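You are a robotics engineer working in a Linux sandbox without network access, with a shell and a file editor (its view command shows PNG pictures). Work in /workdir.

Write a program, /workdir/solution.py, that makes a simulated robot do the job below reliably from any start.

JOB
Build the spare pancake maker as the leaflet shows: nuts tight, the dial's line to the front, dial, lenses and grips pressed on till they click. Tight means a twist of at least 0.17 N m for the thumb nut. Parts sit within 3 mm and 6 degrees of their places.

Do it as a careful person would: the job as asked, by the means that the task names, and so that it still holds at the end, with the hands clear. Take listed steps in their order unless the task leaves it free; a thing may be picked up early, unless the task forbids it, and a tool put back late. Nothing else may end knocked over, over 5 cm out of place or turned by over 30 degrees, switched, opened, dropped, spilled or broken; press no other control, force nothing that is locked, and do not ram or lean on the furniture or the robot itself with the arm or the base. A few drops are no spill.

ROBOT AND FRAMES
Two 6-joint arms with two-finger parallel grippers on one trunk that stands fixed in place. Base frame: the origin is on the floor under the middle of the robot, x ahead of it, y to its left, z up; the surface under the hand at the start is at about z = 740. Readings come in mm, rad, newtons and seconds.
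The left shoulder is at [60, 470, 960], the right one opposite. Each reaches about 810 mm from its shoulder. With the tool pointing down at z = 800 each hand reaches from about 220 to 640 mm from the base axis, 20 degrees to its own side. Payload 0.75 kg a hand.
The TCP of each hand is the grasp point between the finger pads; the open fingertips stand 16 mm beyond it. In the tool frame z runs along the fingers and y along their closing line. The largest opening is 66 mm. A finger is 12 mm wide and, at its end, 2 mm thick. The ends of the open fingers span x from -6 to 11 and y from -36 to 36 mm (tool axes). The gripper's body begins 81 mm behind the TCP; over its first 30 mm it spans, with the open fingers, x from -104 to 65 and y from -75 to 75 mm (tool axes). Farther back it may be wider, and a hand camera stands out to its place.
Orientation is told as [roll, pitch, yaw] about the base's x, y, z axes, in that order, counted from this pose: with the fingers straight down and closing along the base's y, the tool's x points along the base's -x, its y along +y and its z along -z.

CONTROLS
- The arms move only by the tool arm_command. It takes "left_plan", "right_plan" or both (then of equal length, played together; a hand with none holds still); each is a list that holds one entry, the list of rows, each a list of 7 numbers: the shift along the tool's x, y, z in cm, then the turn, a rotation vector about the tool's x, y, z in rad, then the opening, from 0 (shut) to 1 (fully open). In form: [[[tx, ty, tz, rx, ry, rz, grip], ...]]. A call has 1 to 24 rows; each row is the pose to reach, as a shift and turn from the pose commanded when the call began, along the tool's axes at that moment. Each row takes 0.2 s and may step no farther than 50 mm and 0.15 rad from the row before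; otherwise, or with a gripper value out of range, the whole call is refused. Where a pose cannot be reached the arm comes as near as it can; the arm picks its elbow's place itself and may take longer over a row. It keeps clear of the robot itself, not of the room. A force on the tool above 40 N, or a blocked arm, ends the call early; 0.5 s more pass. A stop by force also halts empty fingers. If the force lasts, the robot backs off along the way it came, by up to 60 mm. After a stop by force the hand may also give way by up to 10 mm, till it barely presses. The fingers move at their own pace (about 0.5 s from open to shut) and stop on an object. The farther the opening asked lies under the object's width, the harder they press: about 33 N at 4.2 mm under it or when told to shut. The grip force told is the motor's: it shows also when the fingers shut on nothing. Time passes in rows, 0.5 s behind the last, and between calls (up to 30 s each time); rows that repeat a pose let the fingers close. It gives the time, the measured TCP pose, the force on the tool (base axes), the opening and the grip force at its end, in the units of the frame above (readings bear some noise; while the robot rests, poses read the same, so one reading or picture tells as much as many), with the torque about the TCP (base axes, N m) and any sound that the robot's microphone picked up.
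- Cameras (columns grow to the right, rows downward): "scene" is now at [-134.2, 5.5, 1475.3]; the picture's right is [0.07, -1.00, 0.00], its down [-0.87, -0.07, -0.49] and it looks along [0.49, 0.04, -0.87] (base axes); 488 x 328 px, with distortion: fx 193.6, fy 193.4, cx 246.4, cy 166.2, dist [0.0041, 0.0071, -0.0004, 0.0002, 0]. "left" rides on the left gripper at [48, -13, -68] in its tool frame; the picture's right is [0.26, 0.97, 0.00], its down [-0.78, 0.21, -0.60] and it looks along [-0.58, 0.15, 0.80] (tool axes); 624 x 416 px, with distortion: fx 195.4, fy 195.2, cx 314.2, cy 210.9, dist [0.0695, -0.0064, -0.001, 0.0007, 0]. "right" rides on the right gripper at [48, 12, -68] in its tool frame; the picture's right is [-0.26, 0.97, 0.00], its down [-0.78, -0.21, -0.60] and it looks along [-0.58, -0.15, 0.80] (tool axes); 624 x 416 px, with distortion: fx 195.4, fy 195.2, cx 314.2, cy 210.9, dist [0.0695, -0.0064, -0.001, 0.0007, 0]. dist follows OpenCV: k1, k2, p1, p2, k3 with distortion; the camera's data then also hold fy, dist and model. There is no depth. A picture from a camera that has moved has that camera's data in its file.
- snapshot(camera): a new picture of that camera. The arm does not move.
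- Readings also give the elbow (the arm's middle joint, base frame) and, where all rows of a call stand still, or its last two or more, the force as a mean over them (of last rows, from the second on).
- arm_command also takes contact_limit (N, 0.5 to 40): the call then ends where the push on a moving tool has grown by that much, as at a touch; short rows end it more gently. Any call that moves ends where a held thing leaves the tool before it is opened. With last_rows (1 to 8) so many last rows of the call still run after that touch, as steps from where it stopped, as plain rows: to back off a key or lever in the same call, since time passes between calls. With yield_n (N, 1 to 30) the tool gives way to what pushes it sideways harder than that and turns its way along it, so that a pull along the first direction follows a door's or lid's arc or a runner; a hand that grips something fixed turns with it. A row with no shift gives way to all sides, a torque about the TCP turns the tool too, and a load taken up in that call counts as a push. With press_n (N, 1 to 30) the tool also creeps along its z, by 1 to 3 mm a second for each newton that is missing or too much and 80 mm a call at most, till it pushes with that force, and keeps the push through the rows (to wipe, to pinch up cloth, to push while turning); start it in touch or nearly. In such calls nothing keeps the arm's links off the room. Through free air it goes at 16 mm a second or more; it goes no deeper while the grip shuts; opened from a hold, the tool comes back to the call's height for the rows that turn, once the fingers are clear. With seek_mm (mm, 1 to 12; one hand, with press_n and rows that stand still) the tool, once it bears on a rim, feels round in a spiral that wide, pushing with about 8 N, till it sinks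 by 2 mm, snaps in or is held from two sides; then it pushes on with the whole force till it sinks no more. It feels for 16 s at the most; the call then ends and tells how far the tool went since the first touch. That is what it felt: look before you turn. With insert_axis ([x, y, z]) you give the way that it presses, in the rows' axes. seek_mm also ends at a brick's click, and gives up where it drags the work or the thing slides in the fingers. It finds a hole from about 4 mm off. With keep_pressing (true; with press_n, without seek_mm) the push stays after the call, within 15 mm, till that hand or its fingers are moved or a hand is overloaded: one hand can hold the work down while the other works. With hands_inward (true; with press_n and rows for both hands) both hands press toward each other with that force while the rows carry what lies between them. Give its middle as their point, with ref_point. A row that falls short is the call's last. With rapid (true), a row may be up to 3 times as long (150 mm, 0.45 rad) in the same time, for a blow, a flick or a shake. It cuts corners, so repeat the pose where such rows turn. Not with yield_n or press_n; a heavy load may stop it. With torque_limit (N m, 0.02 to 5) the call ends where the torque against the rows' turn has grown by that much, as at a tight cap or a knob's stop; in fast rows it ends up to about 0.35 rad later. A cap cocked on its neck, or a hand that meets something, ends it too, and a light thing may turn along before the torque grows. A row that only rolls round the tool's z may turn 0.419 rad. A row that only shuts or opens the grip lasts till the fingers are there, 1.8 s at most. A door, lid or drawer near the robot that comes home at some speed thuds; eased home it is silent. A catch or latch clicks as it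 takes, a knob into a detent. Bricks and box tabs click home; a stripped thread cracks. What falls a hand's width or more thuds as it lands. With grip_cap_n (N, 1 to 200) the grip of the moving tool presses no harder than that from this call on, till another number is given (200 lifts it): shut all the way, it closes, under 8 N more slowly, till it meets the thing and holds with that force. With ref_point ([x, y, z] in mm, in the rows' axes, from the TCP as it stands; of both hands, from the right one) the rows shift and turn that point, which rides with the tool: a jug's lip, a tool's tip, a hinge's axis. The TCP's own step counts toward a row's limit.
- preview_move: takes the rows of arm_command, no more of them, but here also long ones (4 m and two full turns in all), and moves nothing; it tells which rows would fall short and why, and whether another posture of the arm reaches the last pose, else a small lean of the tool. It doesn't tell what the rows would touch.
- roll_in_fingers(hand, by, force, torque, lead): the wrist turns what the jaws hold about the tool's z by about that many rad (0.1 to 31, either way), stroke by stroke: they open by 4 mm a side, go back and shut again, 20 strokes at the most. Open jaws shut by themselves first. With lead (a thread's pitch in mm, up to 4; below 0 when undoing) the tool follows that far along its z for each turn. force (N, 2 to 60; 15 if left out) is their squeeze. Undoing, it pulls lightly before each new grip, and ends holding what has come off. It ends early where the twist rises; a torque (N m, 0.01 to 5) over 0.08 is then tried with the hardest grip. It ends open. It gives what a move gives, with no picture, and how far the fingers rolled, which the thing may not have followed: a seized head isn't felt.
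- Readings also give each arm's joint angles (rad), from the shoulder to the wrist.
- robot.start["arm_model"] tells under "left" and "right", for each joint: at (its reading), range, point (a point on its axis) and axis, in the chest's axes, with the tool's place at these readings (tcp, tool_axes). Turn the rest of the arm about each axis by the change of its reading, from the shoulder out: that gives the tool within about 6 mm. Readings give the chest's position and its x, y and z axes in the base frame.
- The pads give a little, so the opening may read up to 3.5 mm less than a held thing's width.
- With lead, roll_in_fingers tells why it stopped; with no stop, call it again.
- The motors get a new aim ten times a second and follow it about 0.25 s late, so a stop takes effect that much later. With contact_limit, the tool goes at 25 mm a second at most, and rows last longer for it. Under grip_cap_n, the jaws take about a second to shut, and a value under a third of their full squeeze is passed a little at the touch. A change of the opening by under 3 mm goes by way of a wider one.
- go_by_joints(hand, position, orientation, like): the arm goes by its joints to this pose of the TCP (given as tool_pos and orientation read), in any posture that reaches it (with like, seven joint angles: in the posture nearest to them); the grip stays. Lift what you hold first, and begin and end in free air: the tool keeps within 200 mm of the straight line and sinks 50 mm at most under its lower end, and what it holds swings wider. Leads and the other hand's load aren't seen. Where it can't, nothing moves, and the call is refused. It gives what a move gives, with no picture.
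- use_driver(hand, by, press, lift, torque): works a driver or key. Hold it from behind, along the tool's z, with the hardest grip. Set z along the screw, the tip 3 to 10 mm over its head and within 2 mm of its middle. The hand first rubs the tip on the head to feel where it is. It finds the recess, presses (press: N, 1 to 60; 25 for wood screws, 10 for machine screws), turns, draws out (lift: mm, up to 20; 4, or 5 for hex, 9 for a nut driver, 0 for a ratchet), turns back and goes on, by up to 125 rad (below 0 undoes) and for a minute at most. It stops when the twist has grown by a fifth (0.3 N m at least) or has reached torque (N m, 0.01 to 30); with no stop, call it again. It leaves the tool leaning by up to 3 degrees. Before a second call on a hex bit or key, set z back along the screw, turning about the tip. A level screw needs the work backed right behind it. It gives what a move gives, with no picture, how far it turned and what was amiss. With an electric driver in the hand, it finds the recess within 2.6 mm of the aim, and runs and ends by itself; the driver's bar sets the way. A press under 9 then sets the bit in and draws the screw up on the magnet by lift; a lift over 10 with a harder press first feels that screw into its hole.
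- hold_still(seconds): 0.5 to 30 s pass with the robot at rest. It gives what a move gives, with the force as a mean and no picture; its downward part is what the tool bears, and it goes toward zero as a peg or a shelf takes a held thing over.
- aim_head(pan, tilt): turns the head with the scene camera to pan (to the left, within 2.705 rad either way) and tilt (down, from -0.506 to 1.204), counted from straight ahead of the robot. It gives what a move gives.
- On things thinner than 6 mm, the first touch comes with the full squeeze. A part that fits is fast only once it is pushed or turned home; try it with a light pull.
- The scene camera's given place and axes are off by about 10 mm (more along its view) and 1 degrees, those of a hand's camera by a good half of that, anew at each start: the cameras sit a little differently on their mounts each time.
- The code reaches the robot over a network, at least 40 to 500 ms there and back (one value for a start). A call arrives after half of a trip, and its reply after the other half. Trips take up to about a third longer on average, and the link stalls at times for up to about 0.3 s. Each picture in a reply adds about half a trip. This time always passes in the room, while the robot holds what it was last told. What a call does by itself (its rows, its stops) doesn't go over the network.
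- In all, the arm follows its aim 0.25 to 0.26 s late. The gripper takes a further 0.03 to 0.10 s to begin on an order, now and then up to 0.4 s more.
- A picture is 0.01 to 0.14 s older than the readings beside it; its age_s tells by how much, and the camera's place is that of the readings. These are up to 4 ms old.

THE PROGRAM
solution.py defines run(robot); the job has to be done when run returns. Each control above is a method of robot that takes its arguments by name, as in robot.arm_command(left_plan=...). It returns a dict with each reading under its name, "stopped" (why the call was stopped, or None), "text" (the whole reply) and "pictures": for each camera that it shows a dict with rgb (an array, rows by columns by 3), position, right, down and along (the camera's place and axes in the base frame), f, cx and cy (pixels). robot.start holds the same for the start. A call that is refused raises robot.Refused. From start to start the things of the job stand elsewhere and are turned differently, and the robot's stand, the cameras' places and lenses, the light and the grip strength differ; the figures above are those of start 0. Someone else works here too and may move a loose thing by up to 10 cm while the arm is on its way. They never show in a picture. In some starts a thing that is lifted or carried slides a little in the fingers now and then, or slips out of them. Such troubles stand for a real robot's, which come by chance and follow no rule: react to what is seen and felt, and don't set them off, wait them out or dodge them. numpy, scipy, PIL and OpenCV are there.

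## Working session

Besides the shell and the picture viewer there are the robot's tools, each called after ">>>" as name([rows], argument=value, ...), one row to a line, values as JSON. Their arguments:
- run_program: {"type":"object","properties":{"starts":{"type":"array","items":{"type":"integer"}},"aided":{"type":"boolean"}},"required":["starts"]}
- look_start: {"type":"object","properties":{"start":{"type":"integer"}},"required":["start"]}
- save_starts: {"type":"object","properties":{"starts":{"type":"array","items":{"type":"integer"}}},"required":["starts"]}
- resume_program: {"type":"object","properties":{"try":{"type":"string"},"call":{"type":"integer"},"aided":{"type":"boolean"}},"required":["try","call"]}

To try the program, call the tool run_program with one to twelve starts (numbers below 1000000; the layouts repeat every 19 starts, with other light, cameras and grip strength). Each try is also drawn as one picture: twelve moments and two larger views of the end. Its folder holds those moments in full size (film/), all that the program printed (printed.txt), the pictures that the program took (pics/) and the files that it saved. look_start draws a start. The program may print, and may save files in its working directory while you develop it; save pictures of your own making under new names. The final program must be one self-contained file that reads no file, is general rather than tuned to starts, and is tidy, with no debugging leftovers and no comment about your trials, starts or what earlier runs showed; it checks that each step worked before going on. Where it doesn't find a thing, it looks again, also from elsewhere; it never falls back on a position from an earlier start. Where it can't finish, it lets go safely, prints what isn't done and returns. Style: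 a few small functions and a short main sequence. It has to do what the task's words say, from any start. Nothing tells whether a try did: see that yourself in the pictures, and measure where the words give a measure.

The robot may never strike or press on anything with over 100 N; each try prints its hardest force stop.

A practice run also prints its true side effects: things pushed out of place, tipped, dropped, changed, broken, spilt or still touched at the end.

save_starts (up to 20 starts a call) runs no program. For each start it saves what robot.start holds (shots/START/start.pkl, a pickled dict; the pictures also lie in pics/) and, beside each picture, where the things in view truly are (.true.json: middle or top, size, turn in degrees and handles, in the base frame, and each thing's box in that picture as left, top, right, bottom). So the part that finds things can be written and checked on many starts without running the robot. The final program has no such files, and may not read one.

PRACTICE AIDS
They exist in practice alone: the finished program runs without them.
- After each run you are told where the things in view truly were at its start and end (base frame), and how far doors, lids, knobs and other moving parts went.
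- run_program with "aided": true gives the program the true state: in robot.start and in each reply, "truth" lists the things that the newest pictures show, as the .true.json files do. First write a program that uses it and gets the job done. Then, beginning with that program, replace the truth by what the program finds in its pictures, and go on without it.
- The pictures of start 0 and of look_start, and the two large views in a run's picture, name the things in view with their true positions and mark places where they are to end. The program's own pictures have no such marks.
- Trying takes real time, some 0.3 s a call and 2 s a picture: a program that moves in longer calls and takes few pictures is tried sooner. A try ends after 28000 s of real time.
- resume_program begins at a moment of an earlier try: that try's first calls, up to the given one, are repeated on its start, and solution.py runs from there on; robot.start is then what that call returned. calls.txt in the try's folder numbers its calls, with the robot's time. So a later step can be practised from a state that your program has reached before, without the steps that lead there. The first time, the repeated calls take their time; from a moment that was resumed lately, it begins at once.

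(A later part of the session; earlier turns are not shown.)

```bash
cd /workdir && cat src/i_plan.py
```

```text
# ---------------------------------------------------------------- the leaflet, and how each part is held

@dataclass(eq=False)
class Step:
    """A part goes to a seat in the housing's frame. It may catch at the gates, which are heights over the seat."""
    kind: str
    seat: np.ndarray
    gates: tuple
    base: str = "housing"
    finish: str = "rest"


LEAFLET = [
    Step("fuse", upright(FUSE, PANEL, 10), (4.8,)),
    Step("thermostat", upright(0, PANEL, 10), (4.8,)),
    Step("cover", upright(0, PANEL, 10), (14, 4.8)),
    Step("green lens", upright(LAMP, PANEL, 38), (8,), "cover", "click"),
    Step("red lens", upright(-LAMP, PANEL, 38), (8,), "cover", "click"),
    Step("dial", upright(0, PANEL, 39), (11,), "thermostat", "click"),
    Step("shield", upright(0, 0, 10), (20.5,)),
    *[Step("insulator", upright(*at, 12.7), (18,)) for at in PINS],
    Step("element", upright(0, 0, 30.6), (9,)),
    Step("plate", upright(0, 0, 42), (15,)),
    *[Step("nut", upright(*at, 53), (4,), finish="screw") for at in STUDS],
    *[Step("grip", upright(*at, 47), (26,), "plate", "click") for at in PEGS],
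]


@dataclass
class Hold:
    """The part's width between the fingers, the height of the pinch, the spots as (x, y, degrees of the closing line),
    how many turns of the part look alike, how far the hand may lean, and the part's weight in N."""
    width: float
    height: float
    spots: list
    symmetry: int
    lean: float = 0.5
    weight: float = 0.0


ALL_ROUND = [(0, 0, degrees) for degrees in range(0, 180, 15)]
HOLDS = {
    "housing": Hold(4.5, 32, [(*polar(93, degrees), degrees) for degrees in (*range(-60, 21, 20), *range(70, 201, 26))], 1),
    "fuse": Hold(14, 13.5, [(0, 0, 0)], 2),
    "thermostat": Hold(34, 15.5, [(0, 0, 0)], 1),
    "cover": Hold(54, 24, [(43 * s, 0, 90) for s in SIDES], 1),
    "green lens": Hold(16, 10.5, ALL_ROUND, 24),
    "red lens": Hold(16, 10.5, ALL_ROUND, 24),
    "dial": Hold(28, 11, ALL_ROUND, 1),
    "shield": Hold(26, 14, ALL_ROUND, 3),
    "insulator": Hold(34, 11.5, ALL_ROUND, 24),
    "element": Hold(7.8, 4, [(*polar(58, degrees), degrees) for degrees in (5, 30, 150, 175)], 1),
    "plate": Hold(12, 17, [(*at, degrees) for at in PEGS for _, _, degrees in ALL_ROUND], 2, lean=0.65, weight=4.1),
    "nut": Hold(24, 13, ALL_ROUND, 24),
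    "grip": Hold(26, 18, ALL_ROUND, 24),
}


# ---------------------------------------------------------------- choosing grasps and places

HARD = 9.0


@functools.cache
def relief(kind):
    """Points on a part as it looks from above."""
    eye = 1e5 * UP
    spots = np.array([(x, y, 0) for x in np.arange(-130, 131, 2.0) for y in np.arange(-160, 131, 2.0)])
    depth = first_hit([(MODELS[kind], np.eye(4))], eye, spots - eye)[0]
    return eye + (spots - eye)[np.isfinite(depth)] * depth[np.isfinite(depth), None]


@functools.cache
def height_of(kind):
    return relief(kind)[:, 2].max()


@functools.cache
def radius_of(kind):
    return norm(relief(kind)[:, :2]).max()


def surfaces(parts):
    return np.vstack([carry(part.frame(), relief(part.kind)) for part in parts])


def under(bench, part):
    """The biggest of the bigger parts that cover the place of a part, if any."""
    for big in sorted(bench.parts, key=lambda big: -radius_of(big.kind)):
        if radius_of(big.kind) > radius_of(part.kind) and norm(surfaces([big])[:, :2] - part.frame()[:2, 3]).min() < 5:
            return big


@functools.cache
def hand_points(opening):
    """Points on the outside of the fingers and under the gripper's body and camera."""
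    finger = [(x + along * (16 - z) / 50, out * (2 + 0.36 * (16 - z)), z)
              for z in (16, 12, 8, 3, -3, -10, -20, -34, -50, -65)
              for x, along, out in ((-5, -18, 0.3), (1, -2, 1), (7, 10, 1), (7, 10, 0))]
    body = [(x, y, -81) for x in np.linspace(-104, 65, 9) for y in np.linspace(-75, 75, 8)]
    camera = [(x, y, -62) for x in (45, 70) for y in (-30, 0, 30)]
    return np.vstack([on_finger(finger, side, opening) for side in SIDES] + [body, camera])


@functools.cache
def grasps(kind):
    """The tool poses, in the part's frame, at which it can be held."""
    hold = HOLDS[kind]
    return np.array([pose((x, y, hold.height), about_z(math.radians(degrees + flip)) @ about_y(lean) @ DOWN) @ pose(-PINCH)
                     for (x, y, degrees), flip, lean in itertools.product(hold.spots, (-90, 90), np.arange(-5, 6) * 0.12)
                     if abs(lean) < hold.lean])


def turns(count):
    return np.array([upright(0, 0, 0, 2 * math.pi * k / count) for k in range(count)])


def strain(bench, tools):
    """For both hands, the cost of working at tool poses: near the joints' limits, leaning, or seeing from aslant."""
    costs = []
    for hand in bench.hands:
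        joints = hand.posture(tools)
        slack = np.maximum(np.minimum(joints - LOWEST, HIGHEST - joints) - 0.05, 1e-9)
        sight = (tools[..., 2, :3] * hand.mount.value[:3, 2]).sum(-1)
        costs.append((0.06 / slack).sum(-1) + 3 * np.arccos(np.clip(-tools[..., 2, 2], -1, 1)) + (1 + sight))
    return np.array(costs)


def awkwardness(bench, tools, opening, things):
    """The strain, and the cost of coming close to the points of other things."""
    costs = strain(bench, tools)
    usable = costs.min(0) < HARD
    points = np.einsum("nij,pj->npi", tools[usable][:, :3, :3], hand_points(opening)) + tools[usable][:, None, :3, 3]
    gaps = np.minimum(cKDTree(things).query(points, distance_upper_bound=12)[0], points[..., 2] - TABLE + 6)
    costs[:, usable] += 6 / np.maximum(gaps.min(1, initial=12) - 1, 1e-9) - 0.5
    return costs


def pick_costs(bench, part):
    """Hands x grasps."""
    others = [other for other in bench.parts if other is not part]
    opening = min(HOLDS[part.kind].width + 14, FULL_OPENING)
    return awkwardness(bench, part.frame() @ grasps(part.kind), opening, surfaces(others))


def seat_costs(bench, step, site):
    """Hands x grasps x turns of the seat, with the housing at that site and built up to that step."""
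    hold, earlier = HOLDS[step.kind], LEAFLET[:LEAFLET.index(step)]
    things = [carry(site @ done.seat, relief(done.kind)) for done in earlier] + [carry(site, relief("housing"))]
    things += [surfaces([part]) for part in bench.parts if part.kind in ("rest", "plate", "shield") and not part.carrier
               and part.kind != step.kind]
    tools = site @ step.seat @ turns(hold.symmetry) @ grasps(step.kind)[:, None]
    distinct, index = np.unique(tools.reshape(-1, 4, 4).round(3) + 0.0, axis=0, return_inverse=True)
    return awkwardness(bench, distinct, hold.width + 6, np.vstack(things))[:, index.reshape(tools.shape[:2])]


@dataclass
class Plan:
    """A hand takes a part to a goal. First the blockers must leave the area, which is given as discs (x, y, radius)."""
    cost: float
    part: Part
    hand: Hand
    grasp: np.ndarray
    goal: np.ndarray
    blockers: tuple = ()
    area: np.ndarray = None


def best_plan(bench, part, goals, costs):
    """The cheapest entry of the costs, which are hands x grasps x goals."""
    hand, grasp, goal = np.unravel_index(costs.argmin(), costs.shape)
    return Plan(costs.min(), part, bench.hands[hand], grasps(part.kind)[grasp], goals[goal])


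def direct_plan(bench, part, step, site):
    """The best way to take a part straight to its seat. The goal is given in the housing's frame."""
    costs = pick_costs(bench, part)[..., None] + seat_costs(bench, step, site)
    return best_plan(bench, part, step.seat @ turns(HOLDS[part.kind].symmetry), costs)


def screw_plan(bench, nut):
    """The best way to hold a nut for turning it, which is from straight above."""
    costs = np.where(grasps("nut")[:, 2, 2] < -0.999, pick_costs(bench, nut), np.inf)
    return best_plan(bench, nut, [None], costs[..., None])


def pair_plans(bench, part, step, site):
    """The best way to take the hot plate to its seat by both pegs: a plan for each hand."""
    costs = pick_costs(bench, part)[..., None] + seat_costs(bench, step, site)
    goals, ends, options = step.seat @ turns(2), np.sign(grasps(part.kind)[:, 0, 3]), []
    lugs = np.einsum("nji,nj->ni", grasps(part.kind)[:, :3, :3], ends[:, None] * (*STUDS[1], 0) - grasps(part.kind)[:, :3, 3])
    costs += 1.5 * ((lugs[:, 0] < 15) | (lugs[:, 0] > 58))[:, None]
    for goal in range(2):
        way = between(part.frame(), site @ goals[goal], 12)[1:-1, None] @ grasps(part.kind)
        costs[..., goal] += strain(bench, way).max(1) / 4
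    for end, goal in itertools.product(SIDES, range(2)):
        allowed = [(np.arange(2) == hand)[:, None] & (ends == end * side) for hand, side in enumerate(SIDES)]
        options.append([best_plan(bench, part, goals[goal:], np.where(own, costs[..., goal], np.inf)[..., None])
                        for own in allowed])
    return min(options, key=lambda plans: sum(plan.cost for plan in plans))


def movable(part):
    return radius_of(part.kind) < 65 and not part.step


def set_down_spots(bench, part, keep_clear):
    """Places where a part could stand: on the table, and on the hot plate once that is in."""
    grid = np.array([(x, y, TABLE) for x in range(240, 620, 25) for y in range(-500, 501, 25)], float)
    margin, plate = radius_of(part.kind), bench.named("plate")
    room = cKDTree(surfaces([other for other in bench.parts if not movable(other) and other is not part])[:, :2]).query(grid[:, :2])[0]
    for disc in keep_clear:
        room = np.minimum(room, norm(grid[:, :2] - disc[:2]) - disc[2])
    spots = grid[(room > margin + 35) & (bench.inside_table(grid) > margin + 15)]
    on_plate = carry(plate.frame(), [(x, y, 5) for x in range(-50, 51, 25) for y in range(-50, 51, 25) if abs(x * y) < 2000])
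    return np.vstack([spots, on_plate]) if plate.step else spots


def relay_plan(bench, part, onward, keep_clear=()):
    """The best way to set a part down somewhere else, given the costs (hands x grasps) of going on from there.
    Small parts may have to make room for it, unless it is itself making room."""
    spots, reach = set_down_spots(bench, part, keep_clear), radius_of(part.kind)
    if not len(spots):
        raise Trouble(f"there is no room to set the {part.kind} down")
    others = [other for other in bench.parts if movable(other) and other is not part]
    blocked = np.array([[norm(other.frame()[:2, 3] - spot[:2]) < reach + radius_of(other.kind) + 35 for other in others]
                        for spot in spots], bool)
    taking, plans = pick_costs(bench, part)[..., None], []
    for spot, blockers in zip(spots, blocked):
        goals = pose(spot) @ turns(8)
        there = strain(bench, goals @ grasps(part.kind)[:, None])
        later = np.minimum((there + onward[..., None]).min((0, 1)), (1 if len(keep_clear) else 4) * HARD)
        trouble = norm(spot - part.frame()[:3, 3]) / 300 + blockers.sum() * (1e3 if len(keep_clear) else 3)
        plans.append(best_plan(bench, part, goals, taking + there + later + trouble))
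        plans[-1].blockers, plans[-1].area = list(itertools.compress(others, blockers)), [(*spot[:2], reach)]
    return min(plans, key=lambda plan: plan.cost)


# ---------------------------------------------------------------- dragging the big parts to where the arms reach them

FOOTPRINTS = {
    "housing": np.array([(0, 0, 96), *[(x, y, 25) for x in (-35, 0, 35) for y in (-100, -137)], *[(*at, 15) for at in STUDS]]),
    "plate": np.array([(0, 0, 96), *[(*at, 20) for at in PEGS], *[(*at, 15) for at in STUDS]]),
}
FRICTION_SPREADS = {"housing": (-20j, 85), "plate": (0j, 80)}


def pivots(kind):
    return np.unique(np.array(HOLDS[kind].spots) * (1, 1, 0), axis=0)


def covered(kind, frames):
    """The discs (x, y, radius) that a part covers at many poses."""
    centres = np.einsum("...ij,pj->...pi", frames[..., :2, :2], FOOTPRINTS[kind][:, :2]) + frames[..., None, :2, 3]
    return np.concatenate([centres, 0 * centres[..., :1] + FOOTPRINTS[kind][:, 2:]], -1)


def trails(bench, part, pivot):
    """The ways (ways x stages of poses) in which a part trails over the table when dragged by the pivot along arcs."""
    first, (centre, spread) = complex(*carry(part.frame(), pivot)[:2]), FRICTION_SPREADS[part.kind]
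    ends, bulges = np.array(list(itertools.product([complex(x, y) - first for x in range(220, 620, 20)
                                                    for y in range(-380, 381, 20)], (-0.5j, 0, 0.5j)))).T
    shares, lever = np.linspace(0, 1, 9), centre - complex(*pivot[:2])
    paths = first + ends[:, None] * shares * (1 + bulges[:, None] * (1 - shares))
    yaws = np.full(paths.shape, yaw_of(part.frame()))
    for k, shift in enumerate(np.diff(paths).T):
        yaws[:, k + 1] = yaws[:, k] - (shift * np.conj(lever * np.exp(1j * yaws[:, k]))).imag / (abs(lever) ** 2 + spread ** 2)
    ways = np.tile(upright(0, 0), (*paths.shape, 1, 1))
    ways[..., :3, :3] = Rotation.from_rotvec(yaws.reshape(-1, 1) * UP).as_matrix().reshape(*paths.shape, 3, 3)
    ways[..., 0, 3], ways[..., 1, 3] = paths.real, paths.imag
    ways = ways @ pose(-pivot)
    discs = covered(part.kind, ways[:, ::4])
    margins = (bench.inside_table(discs) - discs[..., 2]).min(2)
    return ways[margins.min(1) >= np.minimum(margins[:, 0], -5)]


def in_the_way(outline, discs):
    """For each way: whether it comes nearer to a part's outline than is safe, and than it is now."""
    gaps = (outline.query(discs[..., :2])[0] - discs[..., 2]).min(-1)
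    return gaps.min(-1) < np.minimum(20, gaps[..., 0] - 3)


def stretch_costs(frames, points, easy=45):
    """Hands x frames x points: how hard it is to reach points of many frames."""
    places = np.einsum("nij,pj->npi", frames[:, :2, :3], points) + frames[:, None, :2, 3]
    distance = norm(places - np.array(list(SHOULDERS.values()))[:, None, None, :2])
    return (np.maximum(distance - 530, 0) / easy) ** 2


def pair_costs(frames):
    """How hard it is to hold the hot plate by both pegs, at many poses."""
    left, right = stretch_costs(frames, pivots("plate"), 60)
    return (left + right[:, ::-1]).min(1)


def pickup_costs(bench, sites):
    """How hard it is at best to lift the hot plate from beside the housing, with the housing at each of the sites."""
    plate = bench.named("plate")
    ends = np.vstack([trails(bench, plate, pivot)[:, -1] for pivot in pivots("plate")] + [[plate.frame()]])
    costs = pair_costs(ends) + 9 * np.maximum(-ends[:, 1, 3] * np.sign(plate.frame()[1, 3]), 0)
    ends, costs = ends[costs < 12][::3], costs[costs < 12][::3]
    room = np.ones((len(sites), len(ends)), bool)
    for own, other in itertools.product(covered("housing", sites).swapaxes(0, 1), covered("plate", ends).swapaxes(0, 1)[:3]):
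        room &= cdist(own[:, :2], other[:, :2]) > own[0, 2] + other[0, 2] + 25
    return np.where(room, costs, 20).min(1)


def site_costs(bench, steps, sites):
    """How hard the remaining steps would be with the housing at each of the sites."""
    total = pair_costs(sites) + pickup_costs(bench, sites)
    for step in [step for step in steps if step.kind != "plate"]:
        spots = carry(step.seat, pivots(step.kind))
        fetching = stretch_costs(np.array([part.frame() for part in bench.loose(step.kind)]), np.zeros((1, 3))).min((1, 2))
        handing_over = (fetching > max(fetching.min(), 6)) * (2 if step.kind in ("nut", "grip") else 6)
        total += (stretch_costs(sites, spots).min(-1) + handing_over[:, None]).min(0)
        if step.finish == "screw":
            total += stretch_costs(sites, spots, 20).min((0, 2))
    return total


def drag_plan(bench, part, end_costs):
    """The best way to drag a part, given the costs of ending at many poses. Its goal is the whole way."""
    options = [(pivot, way) for pivot in pivots(part.kind) for way in trails(bench, part, pivot)]
    ways, taking, plans = np.array([way for _, way in options]), pick_costs(bench, part), []
    costs = end_costs(ways[:, -1]) + norm(np.diff(ways[..., :2, :], axis=1) * (400, 0, 0, 1)).sum((1, 2)) / 200
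    order = np.argsort(costs)[:3000]
    others = [other for other in bench.parts if other is not part and not other.step]
    blocked = np.array([in_the_way(cKDTree(surfaces([other])[:, :2]), covered(part.kind, ways[order])) for other in others])
    costs = costs[order] + [1.5 if movable(other) else 30 for other in others] @ blocked
    for k in np.argsort(costs)[:600]:
        pivot, way = options[order[k]]
        there = norm(grasps(part.kind)[:, :2, 3] - pivot[:2]) < 15
        holding = np.full(taking.shape, np.inf)
        holding[:, there] = taking[:, there] + strain(bench, way[1:, None] @ grasps(part.kind)[there]).max(1)
        plans.append(best_plan(bench, part, [way], holding[..., None] / 2 + costs[k]))
        plans[-1].blockers = list(itertools.compress(others, blocked[:, k]))
        plans[-1].area = covered(part.kind, way).reshape(-1, 3)
    return min(plans, key=lambda plan: plan.cost)
```

```bash
cd /workdir && cat src/k_moves.py src/m_main.py
```

```text
# ---------------------------------------------------------------- taking, carrying and setting down

def lowest_point(holder, frame):
    """How low the fingers and what they hold would reach at a pose."""
    points = [carry(inverse(holder.frame()) @ hand.frame(), hand_points(FULL_OPENING)) for hand in holder.hands]
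    if holder.held:
        points.append(carry(holder.held.place.value, relief(holder.held.kind)[::7] * (1, 1, 0)))
    return carry(frame, np.vstack(points))[:, 2].min()


def make_room(bench, holder, tool):
    for other in bench.hands:
        same_side = other.frame()[1, 3] * tool[1, 3] > 0
        if other not in holder.hands and other.grip and abs(other.frame()[1, 3]) < 380 + 0.5 * abs(tool[1, 3]) * same_side:
            park(other)


def travel(bench, holder, tool):
    """Goes up, across over all the parts, and down to the pose."""
    make_room(bench, holder, tool)
    cruise = max([part.frame()[2, 3] + height_of(part.kind) for part in bench.parts if part is not holder.held] + [TABLE]) + 18
    way = [shifted(frame, UP * max(cruise - lowest_point(holder, frame), 0)) for frame in holder.way_to(tool)]
    if not all(hand.aim_known for hand in holder.hands):
        holder.rise(way[0][2, 3] - holder.frame()[2, 3])
    pace = 0.4 if len(holder.hands) == 2 else 0.7 if holder.held else 1.0
    holder.move((holder.straight(holder.frame(), way[0]), pace / 2), ([holder.posture(frame) for frame in way[1:]], pace),
                (holder.straight(way[-1], tool), pace / 2))


def parking(hand):
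    return hand_pose(hand.side, SHOULDERS[hand.side] + (300, 0, -20), 0)


def park(hand):
    """Takes the hand out of the other one's way."""
    hand.rise(max(TABLE + 130 - hand.frame()[2, 3], 0), 0.6)
    hand.move(([hand.posture(parking(hand))], 1.0))


def reach_round(bench, plan):
    """Brings the open fingers round a part, looking twice on the way down."""
    hand, part, hold = plan.hand, plan.part, HOLDS[plan.part.kind]
    planned, clear = part.frame(), min(height_of(part.kind) - hold.height, 16) + 6

    def over(height):
        return shifted(part.frame() @ plan.grasp, UP * height)
    hand.grip = min((hold.width + 16) / FULL_OPENING, 1.0)
    travel(bench, hand, over(clear + 40))
    hand.look()
    if part.carrier:
        bench.track(hand, part.carrier)
    bench.track(hand, part)
    if not part.carrier and part.kind != "housing":
        orient(bench, Sight(hand), part)
    if norm(step_between(planned, part.frame()) * (1, 1, 1, 0, 0, 40)) > 15:
        raise Trouble(f"the {part.kind} has been moved")
    hand.settle(over(clear + 6), within=2.0)
    hand.look()
    bench.track(hand, part)
    hand.settle(over(clear + 4), within=2.5)
    hand.move((hand.straight(hand.frame(), over(0)), 0.25))
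    hand.settle(over(0), within=1.0)


def grasp(bench, plan):
    """Closes the hand on a part. A small one is drawn to the middle between the fingers."""
    hand, part = plan.hand, plan.part
    reach_round(bench, plan)
    hand.shut()
    if not -4 < hand.opening - HOLDS[part.kind].width < 2:
        raise Trouble(f"the fingers missed the {part.kind}")
    bench.belief.blur(part.place, (0.5, 0.5, 0, 0, 0, 0.01))
    if part.kind not in FOOTPRINTS:
        aside = carry(inverse(hand.frame()) @ part.frame() @ plan.grasp, PINCH)[1]
        part.place.value = part.place.value @ inverse(part.frame()) @ shifted(part.frame(), -aside * hand.frame()[:3, 1])


def pick(bench, *plans):
    """Lifts a part with one hand or with both, and sees how it sits in the fingers."""
    part = plans[0].part
    for plan in plans:
        grasp(bench, plan)
    bench.leave_rest(part)
    part.home = part.frame()
    holder = plans[0].hand if len(plans) == 1 else Pair([plan.hand for plan in plans])
    bench.hand_over(part, holder, part.frame(), (0.6, 0.6, 0.5, 0.008, 0.008, 0.025 if len(plans) == 1 else 0.005))
    holder.held = part
    for hand in holder.hands:
        hand.weight, hand.weight_at = HOLDS[part.kind].weight / len(plans), PINCH
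    holder.rise(30, 0.25)
    holder.look()
    bench.loosen(part, 0.5)
    bench.track(holder, part)
    return holder


def let_go(holder, width):
    holder.held = None
    for hand in holder.hands:
        hand.weight = 0.0
    holder.relax()
    holder.set_opening(width + 8)
    holder.rise(40)


def holding(hand, frame):
    """The tool pose that brings the held part to a pose, and the point of the tool that the part stands on."""
    return frame @ inverse(hand.held.place.value), hand.held.place.value[:3, 3]


def put_down(bench, holder, goal):
    """Stands the held part on a flat place."""
    part = holder.held
    travel(bench, holder, holding(holder, shifted(goal, UP * 25))[0])
    holder.look()
    bench.loosen(part, 1)
    with contextlib.suppress(Trouble):
        bench.track(holder, part)
    holder.settle(*holding(holder, shifted(goal, UP * 4)), within=3)
    holder.tap(*holding(holder, goal), 3)
    frame = upright(*part.frame()[:2, 3], goal[2, 3], yaw_of(part.frame()))
    bench.hand_over(part, under(bench, part), frame, (1, 1, 0.2, 0.002, 0.002, 0.04))
    let_go(holder, HOLDS[part.kind].width)
    holder.look()
    bench.track(holder, part)


def relay(bench, plan):
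    if plan.cost > 4 * HARD:
        raise Trouble(f"the {plan.part.kind} is out of reach")
    pick(bench, plan)
    put_down(bench, plan.hand, plan.goal)


def drag(bench, plan):
    """Slides a big part over the table along the plan's way."""
    hand, part = plan.hand, plan.part
    grasp(bench, plan)
    with contextlib.suppress(Halt):
        for frame in [*plan.goal[1:], plan.goal[-1]]:
            hand.bias_doubt += 0.01 ** 2
            hand.move((hand.straight(hand.frame(), frame @ plan.grasp), 0.15))
    frame = hand.frame() @ inverse(plan.grasp)
    bench.hand_over(part, None, upright(*frame[:2, 3], TABLE, yaw_of(frame)), (1.5, 1.5, 0.2, 0.001, 0.001, 0))
    bench.belief.blur(part.place, (0, 0, 0, 0, 0, 0.1), axes=adjoint(pose(carry(plan.grasp, PINCH))))
    hand.bias[:] = 0
    let_go(hand, HOLDS[part.kind].width)
    hand.look()
    bench.track(hand, part)


# ---------------------------------------------------------------- fitting a part

NUDGES = [(0, 0), (0, 0), (1.1, 0), (-1.1, 0), (0, 1.1), (0, -1.1), (2, 0), (-2, 0), (1.2, 1.4), (-1.2, -1.4),
          (1.2, -1.4), (-1.2, 1.4)]


def seat_frame(bench, step, seat):
    """Where a seat is now; it goes with the part that it is on."""
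    base = bench.named(step.base)
    return base.frame() @ (inverse(base.step.seat) @ seat if base.step else seat)


def check_view(bench, holder, step, slide):
    """Looks at the housing and the held part."""
    holder.look()
    bench.loosen(bench.named("housing"), 0.3)
    bench.track(holder, bench.named("housing"))
    if step.base in ("cover", "thermostat"):
        bench.see(holder.hands[0], bench.named(step.base), 2, 25)
    if holder.held:
        bench.loosen(holder.held, slide)
        bench.track(holder, holder.held)


def lower(bench, hand, step, seat):
    """Lowers the held part through its gates. Where it catches, it is lifted and tried a little to one side."""
    def at(height, nudge=(0, 0)):
        ahead = unit(hand.hands[0].camera()[:3, 2] * (1, 1, 0))
        return holding(hand, shifted(seat_frame(bench, step, seat), UP * height + nudge[0] * ahead
                                     + nudge[1] * np.cross(UP, ahead)))

    def height():
        return -hand.miss(*at(0))[2]

    def passes(gate, nudge, depth):
        hand.tap(*at(gate, nudge), depth)
        return height() < gate - 2.4
    travel(bench, hand, at(step.gates[0] + 25)[0])
    check_view(bench, hand, step, 1)
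    for gate in step.gates:
        for nudge in NUDGES:
            hand.settle(*at(gate + 3), within=1.0)
            check_view(bench, hand, step, 0.3)
            hand.settle(*at(gate + 2.5, nudge), within=0.8, tries=2)
            if passes(gate, nudge, 4.5) or passes(gate, nudge, 8):
                break
        else:
            raise Trouble(f"the {step.kind} does not go in")
    while height() > 3:
        before = height()
        hand.move(([hand.toward(*at(max(before - 7, -1)))], 0.15), learn=False)
        if height() > before - 1.5:
            break
    return height


def press_home(hand, step):
    """Presses the held part onto its seat; one that clicks, ever harder till it does."""
    if len(hand.hands) == 2:
        return hand.tap(hand.frame(), PINCH, 3)
    hand.weight, point = 0.0, hand.held.place.value[:3, 3]
    for force in (4, 8, 12, 17, 23) if step.finish == "click" else (3,):
        hand.press(force, point)
        if "snap" in hand.heard:
            return
    if step.finish == "click":
        raise Trouble(f"the {step.kind} did not click")


def sits(bench, holder, part):
    """Whether a part that was let go is seen in its seat; in doubt it is looked at again from higher up."""
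    for again in (False, True):
        if again:
            holder.rise(30)
        check_view(bench, holder, part.step, 0)
        part.lost = not any([bench.see(hand, part, 4) for hand in holder.hands])
        miss = step_between(seat_frame(bench, part.step, part.step.seat), part.frame())
        if not part.lost and norm(miss[:2]) < 2.6 and abs(miss[2]) < 2.6 and norm(miss[3:]) < 0.1:
            return True
    return False


def fit_part(bench, plans, step):
    """Takes a part to its seat and checks that it is there. A click is proof of that."""
    holder, part, seat = pick(bench, *plans), plans[0].part, plans[0].goal
    holder.heard = ""
    lower(bench, holder, step, seat)
    press_home(holder, step)
    bench.hand_over(part, bench.named("housing"), part.frame() @ inverse(seat) @ step.seat, (0.8, 0.8, 1.0, 0.02, 0.02, 0.02))
    part.step = step
    let_go(holder, HOLDS[part.kind].width)
    if not sits(bench, holder, part) and step.finish != "click":
        part.step = None
        raise Trouble(f"the {part.kind} does not sit right")
    part.lost = False


# ---------------------------------------------------------------- screwing a nut down

STROKE, LIGHT_GRIP, NEARLY_DOWN = 2.75, 14, 49.2
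SEATED, TIGHT = 0.14, 0.26


def wind_back(bench, hand, nut):
    """Winds the open hand back and centres it on the nut. Returns the twist that the wrist's own friction takes."""
    hand.relax()
    hand.set_opening(42)
    hand.roll(-STROKE - hand.aim[5])
    idle = -hand.twist
    hand.look()
    bench.loosen(nut.carrier, 2)
    bench.belief.blur(nut.place, (0, 0, 1, 0, 0, 0))
    bench.track(hand, nut.carrier)
    bench.track(hand, nut)
    over = nut.frame()[:3, 3] + UP * (HOLDS["nut"].height + 1.5) + PINCH
    hand.settle(hand_pose(hand.side, over, yaw_of(hand.frame()) + math.pi))
    return idle


def meets_twist(hand, stride, twist):
    """One stroke with a light grip, in strides. Returns whether a rising twist ended it."""
    hand.shut(LIGHT_GRIP)
    try:
        while hand.aim[5] < STROKE - 0.1 and hand.twist < twist:
            hand.roll(min(stride, STROKE - hand.aim[5]), min(1.7 * stride, 2.9), torque_limit=SEATED)
    except Halt:
        return True
    return hand.twist >= twist


def tighten(hand, twist):
    """Turns on in small steps with the full grip. Returns whether that twist was reached."""
    hand.shut()
    for _ in range(min(8, int((HIGHEST[5] - hand.aim[5]) / 0.04))):
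        hand.roll(0.04)
        if hand.twist > twist:
            return True
    return False


def screw_down(bench, nut):
    """Turns a nut down its stud till it is tight."""
    plan = screw_plan(bench, nut)
    hand, idle = plan.hand, []
    reach_round(bench, plan)
    for _ in range(14):
        idle.append(wind_back(bench, hand, nut))
        if nut.place.value[2, 3] > NEARLY_DOWN:
            meets_twist(hand, 3, math.inf)
        elif meets_twist(hand, 0.92, np.mean(idle) + SEATED) and tighten(hand, np.mean(idle) + TIGHT):
            nut.tight = True
            break
    let_go(hand, HOLDS["nut"].width + 8)
    check_view(bench, hand, nut.step, 0)


# ---------------------------------------------------------------- the job

LOOKOUTS = [(375, 90, 1140, -0.26, 0.2), (490, 330, 1050, -0.26, 0.17), (330, 150, 1010, -0.26, 0.1),
            (330, 380, 1000, -0.1, 0.1), (450, 270, 960, -1.9, 0), (430, 250, 960, 1.3, 0)]
MORE_LOOKOUTS = [(450, 100, 980, -0.26, 0.2), (560, 400, 980, 0.3, 0.2), (400, 80, 940, -1.5, 0), (420, 480, 960, 1.3, 0),
                 (540, 250, 950, -1.3, 0), (280, 60, 930, -0.3, 0), (400, 300, 930, -2.7, 0)]
ATTEMPTS = 10


def lookouts(bench, places):
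    """Each hand with its poses for looking round. The places are (x, y, z, yaw, lean) for the left hand."""
    return [(hand, hand_pose(hand.side, (x, side * y, z), side * yaw) @ pose(rotation=about_y(-lean)))
            for hand, side in zip(bench.hands, (1, -1)) for x, y, z, yaw, lean in places]


def look_from(bench, hand, tool):
    hand.grip = 1.0
    travel(bench, hand, tool)
    hand.look()
    bench.see_fingers(hand)
    return scan(bench, hand)


def survey(bench):
    """Finds the parts and the table's outline, and learns how wrong the arms' readings are."""
    for hand in bench.hands:
        hand.jump(hand.posture(parking(hand)))
    bare = np.vstack([look_from(bench, *lookout).bare_table() for lookout in lookouts(bench, LOOKOUTS)])
    bench.table_edges = ConvexHull(np.vstack([bare[bare[:, 0] < 600], surfaces(bench.parts)])[:, :2]).equations
    for part in bench.parts:
        bench.loosen(part, 1.5 * (part.carrier is None))


def search(bench):
    """Looks for what is lost or missing, first from where its last known place shows best."""
    lost = [part for part in bench.parts if part.lost]
    near = lost[0].frame()[:3, 3] if lost else np.array([450, 0, TABLE])
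    for part in lost:
        if part.kind != "housing":
            bench.leave_rest(part)
            bench.forget(part)

    def remoteness(lookout):
        place = carry(inverse(lookout[1] @ lookout[0].mount.value), near)
        return norm(place) * (3 - 2 * unit(place)[2])
    for lookout in sorted(lookouts(bench, LOOKOUTS + MORE_LOOKOUTS), key=remoteness):
        if missing(bench):
            look_from(bench, *lookout)
    if missing(bench):
        raise Trouble("not found: " + ", ".join(missing(bench)))


def clear_for(bench, plan):
    """Moves the parts that are in a plan's way, each to where it can be taken from later."""
    site = plan.goal[-1] if plan.part.kind == "housing" else bench.named("housing").frame()
    for part in plan.blockers:
        step = [step for step in LEAFLET if step.kind == part.kind][::-1][bench.loose(part.kind)[::-1].index(part)]
        relay(bench, relay_plan(bench, part, seat_costs(bench, step, site).min(2), plan.area))
    return plan


def better_site(bench, steps):
    """A plan for moving the housing if that is needed now. The hot plate will cover the wall that it is moved by."""
    housing = bench.named("housing")

    def needs(site):
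        if steps[0].kind == "plate":
            return site_costs(bench, steps, site[None])[0] / 2
        return seat_costs(bench, steps[0], site).min()
    if bench.loose("plate") and needs(housing.frame()) > 2.6:
        plan = drag_plan(bench, housing, lambda sites: site_costs(bench, steps, sites))
        if needs(housing.frame()) > needs(plan.goal[-1]) + 1.2:
            return plan


def advance(bench, steps):
    """Does what the first of the steps needs next."""
    step, site, parts = steps[0], bench.named("housing").frame(), bench.loose(steps[0].kind)
    if bench.built_in(step):
        return screw_down(bench, bench.built_in(step))
    move = better_site(bench, steps)
    if move:
        return drag(bench, clear_for(bench, move))
    if step.kind == "plate":
        plans = pair_plans(bench, parts[0], step, site)
    else:
        plans = [min((direct_plan(bench, part, step, site) for part in parts), key=lambda plan: plan.cost)]
    if max(plan.cost for plan in plans) < HARD:
        fit_part(bench, plans, step)
    elif step.kind == "plate":
        drag(bench, clear_for(bench, drag_plan(bench, parts[0], lambda ends: 2 * pair_costs(ends))))
    else:
        onward = seat_costs(bench, step, site).min(2)
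        plans = [relay_plan(bench, part, onward) for part in parts]
        relay(bench, clear_for(bench, min(plans, key=lambda plan: plan.cost)))


def free_hands(bench):
    """Puts back what a failed step has left in the hands, and opens them. What has slipped out counts as lost."""
    for part in [part for part in bench.parts if isinstance(part.carrier, Holder)]:
        holder = part.carrier
        holder.relax()
        empty = [hand for hand in holder.hands if hand.opening < 2]
        for hand in empty:
            hand.weight, hand.grip = 0.0, 0.6
        if len(empty) < len(holder.hands):
            holder.rise(25)
            put_down(bench, holder, part.home)
        else:
            bench.hand_over(part, None, upright(*part.frame()[:2, 3]), SHOVE)
            holder.held, part.lost = None, True
    for hand in bench.hands:
        if hand.grip == 0:
            let_go(hand, max(hand.opening, 20) + 8)


def to_do(bench):
    return [step for step in LEAFLET if not bench.built_in(step) or step.finish == "screw" and not bench.built_in(step).tight]


def work(bench):
    """Gets the hands free and the parts known, and goes on with the leaflet."""
    if bench.table_edges is None:
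        survey(bench)
    free_hands(bench)
    search(bench)
    advance(bench, to_do(bench))


def withdraw(bench):
    free_hands(bench)
    for hand in bench.hands:
        park(hand)


def succeeds(action, bench):
    try:
        action(bench)
    except (Trouble, bench.robot.Refused) as trouble:
        print("Setback:", trouble)
        return False
    return True


def run(robot):
    bench, attempts = Bench(robot), Counter()
    while to_do(bench) and attempts[to_do(bench)[0]] < ATTEMPTS:
        attempts[to_do(bench)[0]] += 1
        succeeds(work, bench)
    any(succeeds(withdraw, bench) for _ in range(3))
    left = [step.kind for step in to_do(bench)]
    print("Not done: " + ", ".join(left) if left else "The pancake maker is built.")
```

```bash
cd /workdir && cat x/lib.py; cat tr.sh ck.py show.py build.sh
```

```text
import re, pickle, time, os, traceback, zlib
np.set_printoptions(suppress=True,linewidth=200,precision=1)
START=int(os.getcwd().split('start')[-1].split('_')[0]) if 'start' in os.getcwd() else 0
NAMES={'pancake maker housing':('housing',(0,32)),'thermostat':('thermostat',(0,-3.5)),'heat fuse':('fuse',(0,0)),'control cover':('cover',(0,0)),'heat shield':('shield',(0,0)),'insulator':('insulator',(0,0)),'heating element':('element',(0,12.5)),'hot plate':('plate',(0,0)),'heat dial':('dial',(0,0)),'red lens':('red lens',(0,0)),'green lens':('green lens',(0,0)),'thumb nut':('nut',(0,0)),'handle grip':('grip',(0,0))}
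def true_parts(truths):
    out=[]
    for t in truths or []:
        if t['name'] in NAMES:
            k,off=NAMES[t['name']]; F=upright(*t['centre'][:2],t['foot_top_z'][0],np.radians(t['yaw']))@upright(*off,0)
            if not any(k==a and norm(F[:3,3]-b[:3,3])<3 for a,b in out): out.append((k,F))
    return out
class Spy:
    def __init__(s,robot): s.r=robot; s.start=robot.start; s.Refused=robot.Refused; s.n=0; s.pics=0; s.truth=robot.start.get('truth'); s.t=0; s.log=[]; s.f=open('trace.txt','w'); s.g=open('log.pkl','wb'); s.t0=time.time()
    def say(s,*a): print(re.sub(' +',' ',' '.join(map(str,[f'[{s.n} p{s.pics} {s.t:.0f}s]',*a])).replace('np.float64','').replace('array','')),file=s.f,flush=True)
    def keep(s,**k): pickle.dump(k,s.g); s.g.flush()
    def __getattr__(s,name):
        def call(**k):
            r=getattr(s.r,name)(**k); s.n+=1; s.t=r.get('t',s.t)
            if name=='snapshot': s.pics+=1; s.truth=r.get('truth'); s.pic=r['pictures'][k['camera']]
            odd=[l for l in r['text'].split('\n') if not l.startswith(('left_','right_','t:','chest','head','left joints','right joints'))]
            if odd and name!='snapshot': s.say('  <',name,odd,r['stopped'])
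            return r
        return call
def rel_truth(spy,kind,near=None):
    T=true_parts(spy.truth); H=[F for k,F in T if k=='housing']
    tl=[t['tilt'] for t in spy.truth or [] if NAMES.get(t['name'],('',))[0]==kind]
    R=[((inverse(H[0])@F)[:3,3],round(math.degrees(yaw_of(inverse(H[0])@F))),t) for (k,F),t in zip([x for x in T if x[0]==kind],tl)] if H else []
    return min(R,key=lambda r:norm(r[0]-near)) if R and near is not None else R
def instrument(spy):
    global fit
    fit0=fit; last=[None]
    def fit2(view,solids,expected,spread,*a,**k):
        f=fit0(view,solids,expected,spread,*a,**k); last[0]=(expected,spread,f); return f
    fit=fit2
    see=Bench.see
    def see2(b,hand,part,*a,**k):
        others=[(o.kind,inverse(hand.camera())@o.frame()) for o in b.parts if o is not part and norm(o.frame()[:2,3]-part.frame()[:2,3])<200]
        ok=see(b,hand,part,*a,**k); e,s,f=last[0]; d=step_between(e,f.frame)
        if b.table_edges is not None: spy.say('  see',part.kind,'ok' if ok else 'NO',f'q={f.quality:.2f} n={f.edges} chi={d@np.linalg.solve(s,d):.0f}',d[:3],np.degrees(d[3:]))
        spy.keep(tag='see',pic=hand.view.number,h=hand.side,kind=part.kind,frame=f.frame,pred=e,spread=s,q=f.quality,ok=ok,mount=hand.mount.value,opening=hand.opening,others=others,held=isinstance(part.carrier,Holder),cam=hand.camera(),on=type(part.carrier).__name__)
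        return ok
    Bench.see=see2
    look=Hand.take_picture
    def look2(h):
        look(h); h.view.number=spy.pics; spy.keep(tag='pic',pic=spy.pics,h=h.side,data=dict(spy.pic,rgb=cv2.imencode('.png',spy.pic['rgb'])[1]),truth=spy.truth,joints=h.joints,opening=h.opening)
    Hand.take_picture=look2
    move=Holder.move
    def move2(a,*legs,**k):
        old=[(h.joints.copy(),h.bias.copy()) for h in a.hands]; move(a,*legs,**k)
        for h,(q,bias),goal in zip(a.hands,old,np.reshape(legs[-1][0],(-1,len(a.hands),6))[-1]):
            spy.keep(tag='move',h=h.side,q=q,goal=goal,after=h.joints.copy(),bias=bias,n=spy.n,learn=k.get('learn',True),held=a.held and a.held.kind,aim=h.aim,pair=len(a.hands)>1)
    Holder.move=move2
    settle=Holder.settle
    def settle2(h,tool,point=PINCH,*r,**k):
        m=h.miss(tool,point); n0=spy.n; settle(h,tool,point,*r,**k); n=h.miss(tool,point); spy.say('    settle',spy.n-n0,m[:3],'->',n[:3],np.degrees(n[3:]),'bias',*[x.bias*1000 for x in h.hands])
    Holder.settle=settle2
    tap=Holder.tap
    def tap2(h,tool,point,depth):
        tap(h,tool,point,depth); spy.say('    TAP',h.miss(tool,point)[:3])
    Holder.tap=tap2
    press=Arm.press
    def press2(h,force,point):
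        a=carry(h.frame(),point); press(h,force,point); spy.say('    press',force,carry(h.frame(),point)-a,'h',where(h),h.opening)
    Arm.press=press2
    def where(h):
        H=spy.bench.named('housing'); F=inverse(H.frame())@h.held.frame(); return F[:3,3],round(math.degrees(yaw_of(F)),1),round(math.degrees(tilt_of(F)),1)
    G=globals()
    def wrapf(name,after=None):
        f=G[name]
        def g(*a,**k):
            big=name in('fit_part','relay','drag')
            spy.say('==' if big else ' -',name,*[(x.part.kind,x.hand.side,round(float(x.cost),1),x.part.frame()[:3,3],'->',x.goal.reshape(-1,4,4)[-1][:3,3],'lean',round(math.degrees(tilt_of(x.grasp)))) for y in a for x in (y if isinstance(y,list) else [y]) if isinstance(x,Plan) and big]); r=f(*a,**k)
            if after: after(*a)
            return r
        G[name]=g
    def fitted(b,plans,step):
        plan=plans[0]; p=plan.part.place.value; t=rel_truth(spy,plan.part.kind,step.seat[:3,3]); d=step_between(step.seat,p)
        spy.say('FINAL',step.kind,d[:3],np.degrees(d[3:]),'truth',t,f'wall {time.time()-spy.t0:.0f} cpu {time.process_time():.0f}')
    def viewed(b,h,step,*a):
        if h.held: w=where(h); spy.say('   at',*w,'truth',rel_truth(spy,step.kind,w[0]))
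    def picked(b,*P):
        for p in P: spy.say('   in hand',step_between(inverse(p.grasp),inverse(p.hand.frame())@p.part.frame())*(1,1,1,57,57,57),p.hand.opening)
    wrapf('fit_part',fitted); wrapf('relay'); wrapf('drag',lambda b,p:spy.say('dragged',p.part.frame()[:3,3],math.degrees(yaw_of(p.part.frame())),p.goal[-1][:3,3],math.degrees(yaw_of(p.goal[0])),math.degrees(yaw_of(p.goal[-1]))))
    wrapf('grasp',lambda b,p:spy.say('   opening',p.hand.opening)); wrapf('pick',picked); wrapf('put_down'); wrapf('lower'); wrapf('let_go'); wrapf('check_view',viewed); wrapf('park')
    init=Bench.__init__
    def init2(b,robot): init(b,robot); spy.bench=b
    Bench.__init__=init2
    adv=advance
    def adv2(b,steps):
        save_state(spy,b); spy.say('#### CALL',spy.n,'step',LEAFLET.index(steps[0]),steps[0].kind); return adv(b,steps)
    G['advance']=adv2
    suc=succeeds
    def suc2(action,b):
        def act(b):
            try: action(b)
            except (Trouble,b.robot.Refused) as t:
                spy.say('!!!! TROUBLE',t,[f.name for f in traceback.extract_tb(t.__traceback__) if not f.name.endswith('2') and f.name not in('g','act')]); spy.troubles.append(str(t))
                spy.say('    truth',[(x['name'],x['centre'],x['tilt']) for x in spy.truth or [] if x['tilt']>4])
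                if len(spy.troubles)>MAXT or sum('not found' in x for x in spy.troubles)>0 and action is work: raise SystemError('too many troubles')
                raise
        return suc(act,b)
    G['succeeds']=suc2; spy.troubles=[]
    roll=Arm.roll
    def roll2(h,angle,*a,**k):
        try: roll(h,angle,*a,**k)
        finally: spy.say('    roll',f'{angle:.2f} q6={h.joints[5]:.2f} twist={h.twist:.2f} defl={(h.aim-h.joints)[5]*10.4:.2f}',h.opening,k)
    Arm.roll=roll2
    def nutsay(tag,b,nut):
        T=[F for k,F in true_parts(spy.truth) if k=='housing']
        spy.say(tag,nut.tight,rel_truth(spy,'nut',nut.step.seat[:3,3]),'est',nut.place.value[:3,3],'housing',T and (T[0][:3,3],round(math.degrees(yaw_of(T[0])))),round(math.degrees(yaw_of(nut.carrier.frame())),1))
    wrapf('wind_back',lambda b,h,nut:nutsay('  NUT',b,nut)); wrapf('screw_down',lambda b,nut:nutsay('FINAL screw',b,nut)); wrapf('find_again',lambda b,s,H:spy.say('find_again',H.lost,H.frame()[:3,3]))
    ado=adopt
    def ado2(b,s,k,F,*c):
        n=len(b.parts); ado(b,s,k,F,*c)
        if len(b.parts)>n: spy.say('found',k,b.parts[n].frame()[:3,3],round(math.degrees(yaw_of(b.parts[n].frame()))))
    G['adopt']=ado2
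def save_state(spy,b):
    if any(isinstance(p.carrier,Holder) for p in b.parts): return
    E=b.belief.estimates; ix=lambda e:[i for i,x in enumerate(E) if x is e][0]
    car=lambda c:None if c is None else ('h',b.hands.index(c)) if isinstance(c,Hand) else ('p',b.parts.index(c))
    H=[{k:(('E',ix(v)) if isinstance(v,Estimate) else v) for k,v in vars(h).items() if k not in('robot','belief','view','held','hands')} for h in b.hands]
    P=[(p.kind,ix(p.place),car(p.carrier),{k:(v if k!='step' or not v else LEAFLET.index(v)) for k,v in vars(p).items() if k not in('kind','place','carrier')}) for p in b.parts]
    pickle.dump(dict(cov=b.belief.covariance,E=[(e.value,e.slots) for e in E],H=H,P=P,edges=b.table_edges,n=spy.n,pics=spy.pics),open(f'ck{spy.n}.pkl','wb'))
def load_state(b,path):
    S=pickle.load(open(path,'rb')); b.belief.covariance=S['cov']; E=b.belief.estimates=[Estimate(*e) for e in S['E']]; b.table_edges=S['edges']
    for h,d in zip(b.hands,S['H']):
        for k,v in d.items(): setattr(h,k,E[v[1]] if isinstance(v,tuple) and v[0]=='E' else v)
    b.parts=[Part(k,E[i]) for k,i,c,d in S['P']]
    for p,(k,i,c,d) in zip(b.parts,S['P']):
        p.carrier=None if c is None else b.hands[c[1]] if c[0]=='h' else b.parts[c[1]]; vars(p).update(d)
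        if p.step is not None: p.step=LEAFLET[p.step]
        if d.get('seat') is not None: p.step=min([s for s in LEAFLET if s.kind==p.kind],key=lambda s:norm(s.seat[:3,3]-p.seat[:3,3]))
    return S
main=run
FIRST=0
MAXT=6
to_do0=to_do
def to_do(bench): return [s for s in to_do0(bench) if LEAFLET.index(s)>=FIRST]
def run(robot):
    spy=Spy(robot); instrument(spy); G=globals(); spy.keep(tag='start',start=read_first(RESUME[0]) if RESUME else robot.start)
    if RESUME:
        if 'pictures' not in robot.start or 'left' not in robot.start['pictures'] or 'right' not in robot.start['pictures']:
            spy.start=read_first(RESUME[0])
        def sv(b): S=load_state(b,f'/workdir/runs/{RESUME[0]}/ck{RESUME[1]}.pkl'); spy.n,spy.pics=S['n'],S['pics']
        G['survey']=sv
    try: tweak(spy,G); main(spy)
    except Exception as e: spy.say(traceback.format_exc()); print('CRASH',repr(e)[:200])
    spy.say('END',f'wall {time.time()-spy.t0:.0f} cpu {time.process_time():.0f}')
def read_first(run): return pickle.load(open(f'/workdir/runs/{run}/log.pkl','rb'))['start']
RESUME=None
def tweak(spy,G): pass
#!/bin/bash
# usage: tr.sh RUN [START] : short trace
for d in runs/$1_start${2:-*}; do echo "--- $d"; grep -E "FINAL|TROUBLE|== |dragged|END|Error|  < |\] < " $d/trace.txt | cut -c1-${W:-200}; done
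import glob,pickle,sys,os
exec(compile(''.join(open(f).read() for f in sorted(glob.glob('/workdir/src/[a-y]_*.py'))+['/workdir/x/lib.py']),'sol','exec'))
def bench_at(pat,n):
    d=glob.glob('/workdir/'+pat+'*')[0]; R=type('R',(),{'start':pickle.load(open(d+'/log.pkl','rb'))['start']})
    b=Bench(R); load_state(b,f'{d}/ck{n}.pkl'); return b
def draw(b,extra=(),name='v/a.png',s=1.5):
    im=np.full((int(620/s),int(1250/s),3),255,np.uint8); P=lambda p:np.c_[(650-p[:,1])/s,(780-p[:,0])/s].astype(int)
    G=FLOOR.reshape(-1,3); q=P(G[b.inside_table(G)>0]); im[q[:,1].clip(0,len(im)-1),q[:,0].clip(0,im.shape[1]-1)]=(255,230,220)
    for p in b.parts:
        q=P(surfaces([p])); im[q[:,1].clip(0,len(im)-1),q[:,0].clip(0,im.shape[1]-1)]=(90,90,90); cv2.putText(im,p.kind[:4],tuple(map(int,P(p.frame()[None,:3,3])[0])),0,.4,(0,0,255))
    for pts,c in extra:
        for x in P(np.array(pts)): cv2.circle(im,tuple(map(int,x)),2,c,-1)
    for S in SHOULDERS.values(): cv2.circle(im,tuple(map(int,P(S[None])[0])),int(590/s),(0,160,0))
    if name: cv2.imwrite(name,im)
    return im
from dev import *
def read(f):
    L=[]; g=open(f,'rb')
    try:
        while True:
            e=pickle.load(g); L+= e if isinstance(e,list) else [e]
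    except (EOFError,pickle.UnpicklingError): pass
    return L
def logs(run): return read(glob.glob(f'runs/{run.replace(":","_start")}/log.pkl')[0] if ':' in run else glob.glob(f'runs/{run}*/log.pkl')[0])
def picture(e):
    d=e['data']; return d if d['rgb'].ndim==3 else dict(d,rgb=cv2.imdecode(d['rgb'],1))
def panel(L,pic,kinds=None,s=3,size=(130,110),on=None,marks=True):
    data=picture([e for e in L if e['tag']=='pic' and e['pic']==pic][0]); S=list({(e['kind'],e.get('held')):e for e in L if e['tag']=='see' and e['pic']==pic}.values())
    v=View(data)
    if S: v.hidden=finger_mask(v,S[0]['mount'],S[0]['opening'])
    im=cv2.resize(data['rgb'],None,fx=s,fy=s,interpolation=cv2.INTER_CUBIC); c=None
    for e in S:
        if kinds and e['kind'] not in kinds: continue
        o=Outline(v,MODELS[e['kind']],e['frame'],[(MODELS[k],F) for k,F in e['others']])
        if not len(o.points): continue
        px=o.pixels(e['frame']); off,cl=o.match(e['frame'],1.5)
        if e['kind']!='housing': c=(px.min(0)+px.max(0))/2
        for p,d,k in zip(px,off,cl):
            if marks: cv2.circle(im,tuple(np.rint(((p+0.5)*s-0.5)*16).astype(int)),14,(0,255,0) if k>0.2 and abs(d)<0.6 else (255,0,255),-1,cv2.LINE_AA,4)
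    if c is None: c=np.array([314,230.])
    if size[0]>600: c=np.array([312,208.])
    im=cv2.getRectSubPix(im,(int(size[0]*s),int(size[1]*s)),(float(round(c[0]*s)),float(round(c[1]*s))))[::-1,::-1].copy()
    cv2.putText(im,str(pic),(3,14),0,0.5,(255,255,0)); return im
if __name__=='__main__':
    L=logs(sys.argv[1]); size=tuple(map(int,os.environ.get('SZ','130,110').split(',')))
    save('v/a.png',grid([panel(L,abs(int(p)),marks=int(p)>0,size=size,s=float(os.environ.get('S',3))) for p in sys.argv[2:]],int(os.environ.get('N',4))))
#!/bin/bash
# usage: build.sh [extra dev file]
cd /workdir; cat src/[a-y]_*.py "$@" > solution.py; python -m py_compile solution.py
```

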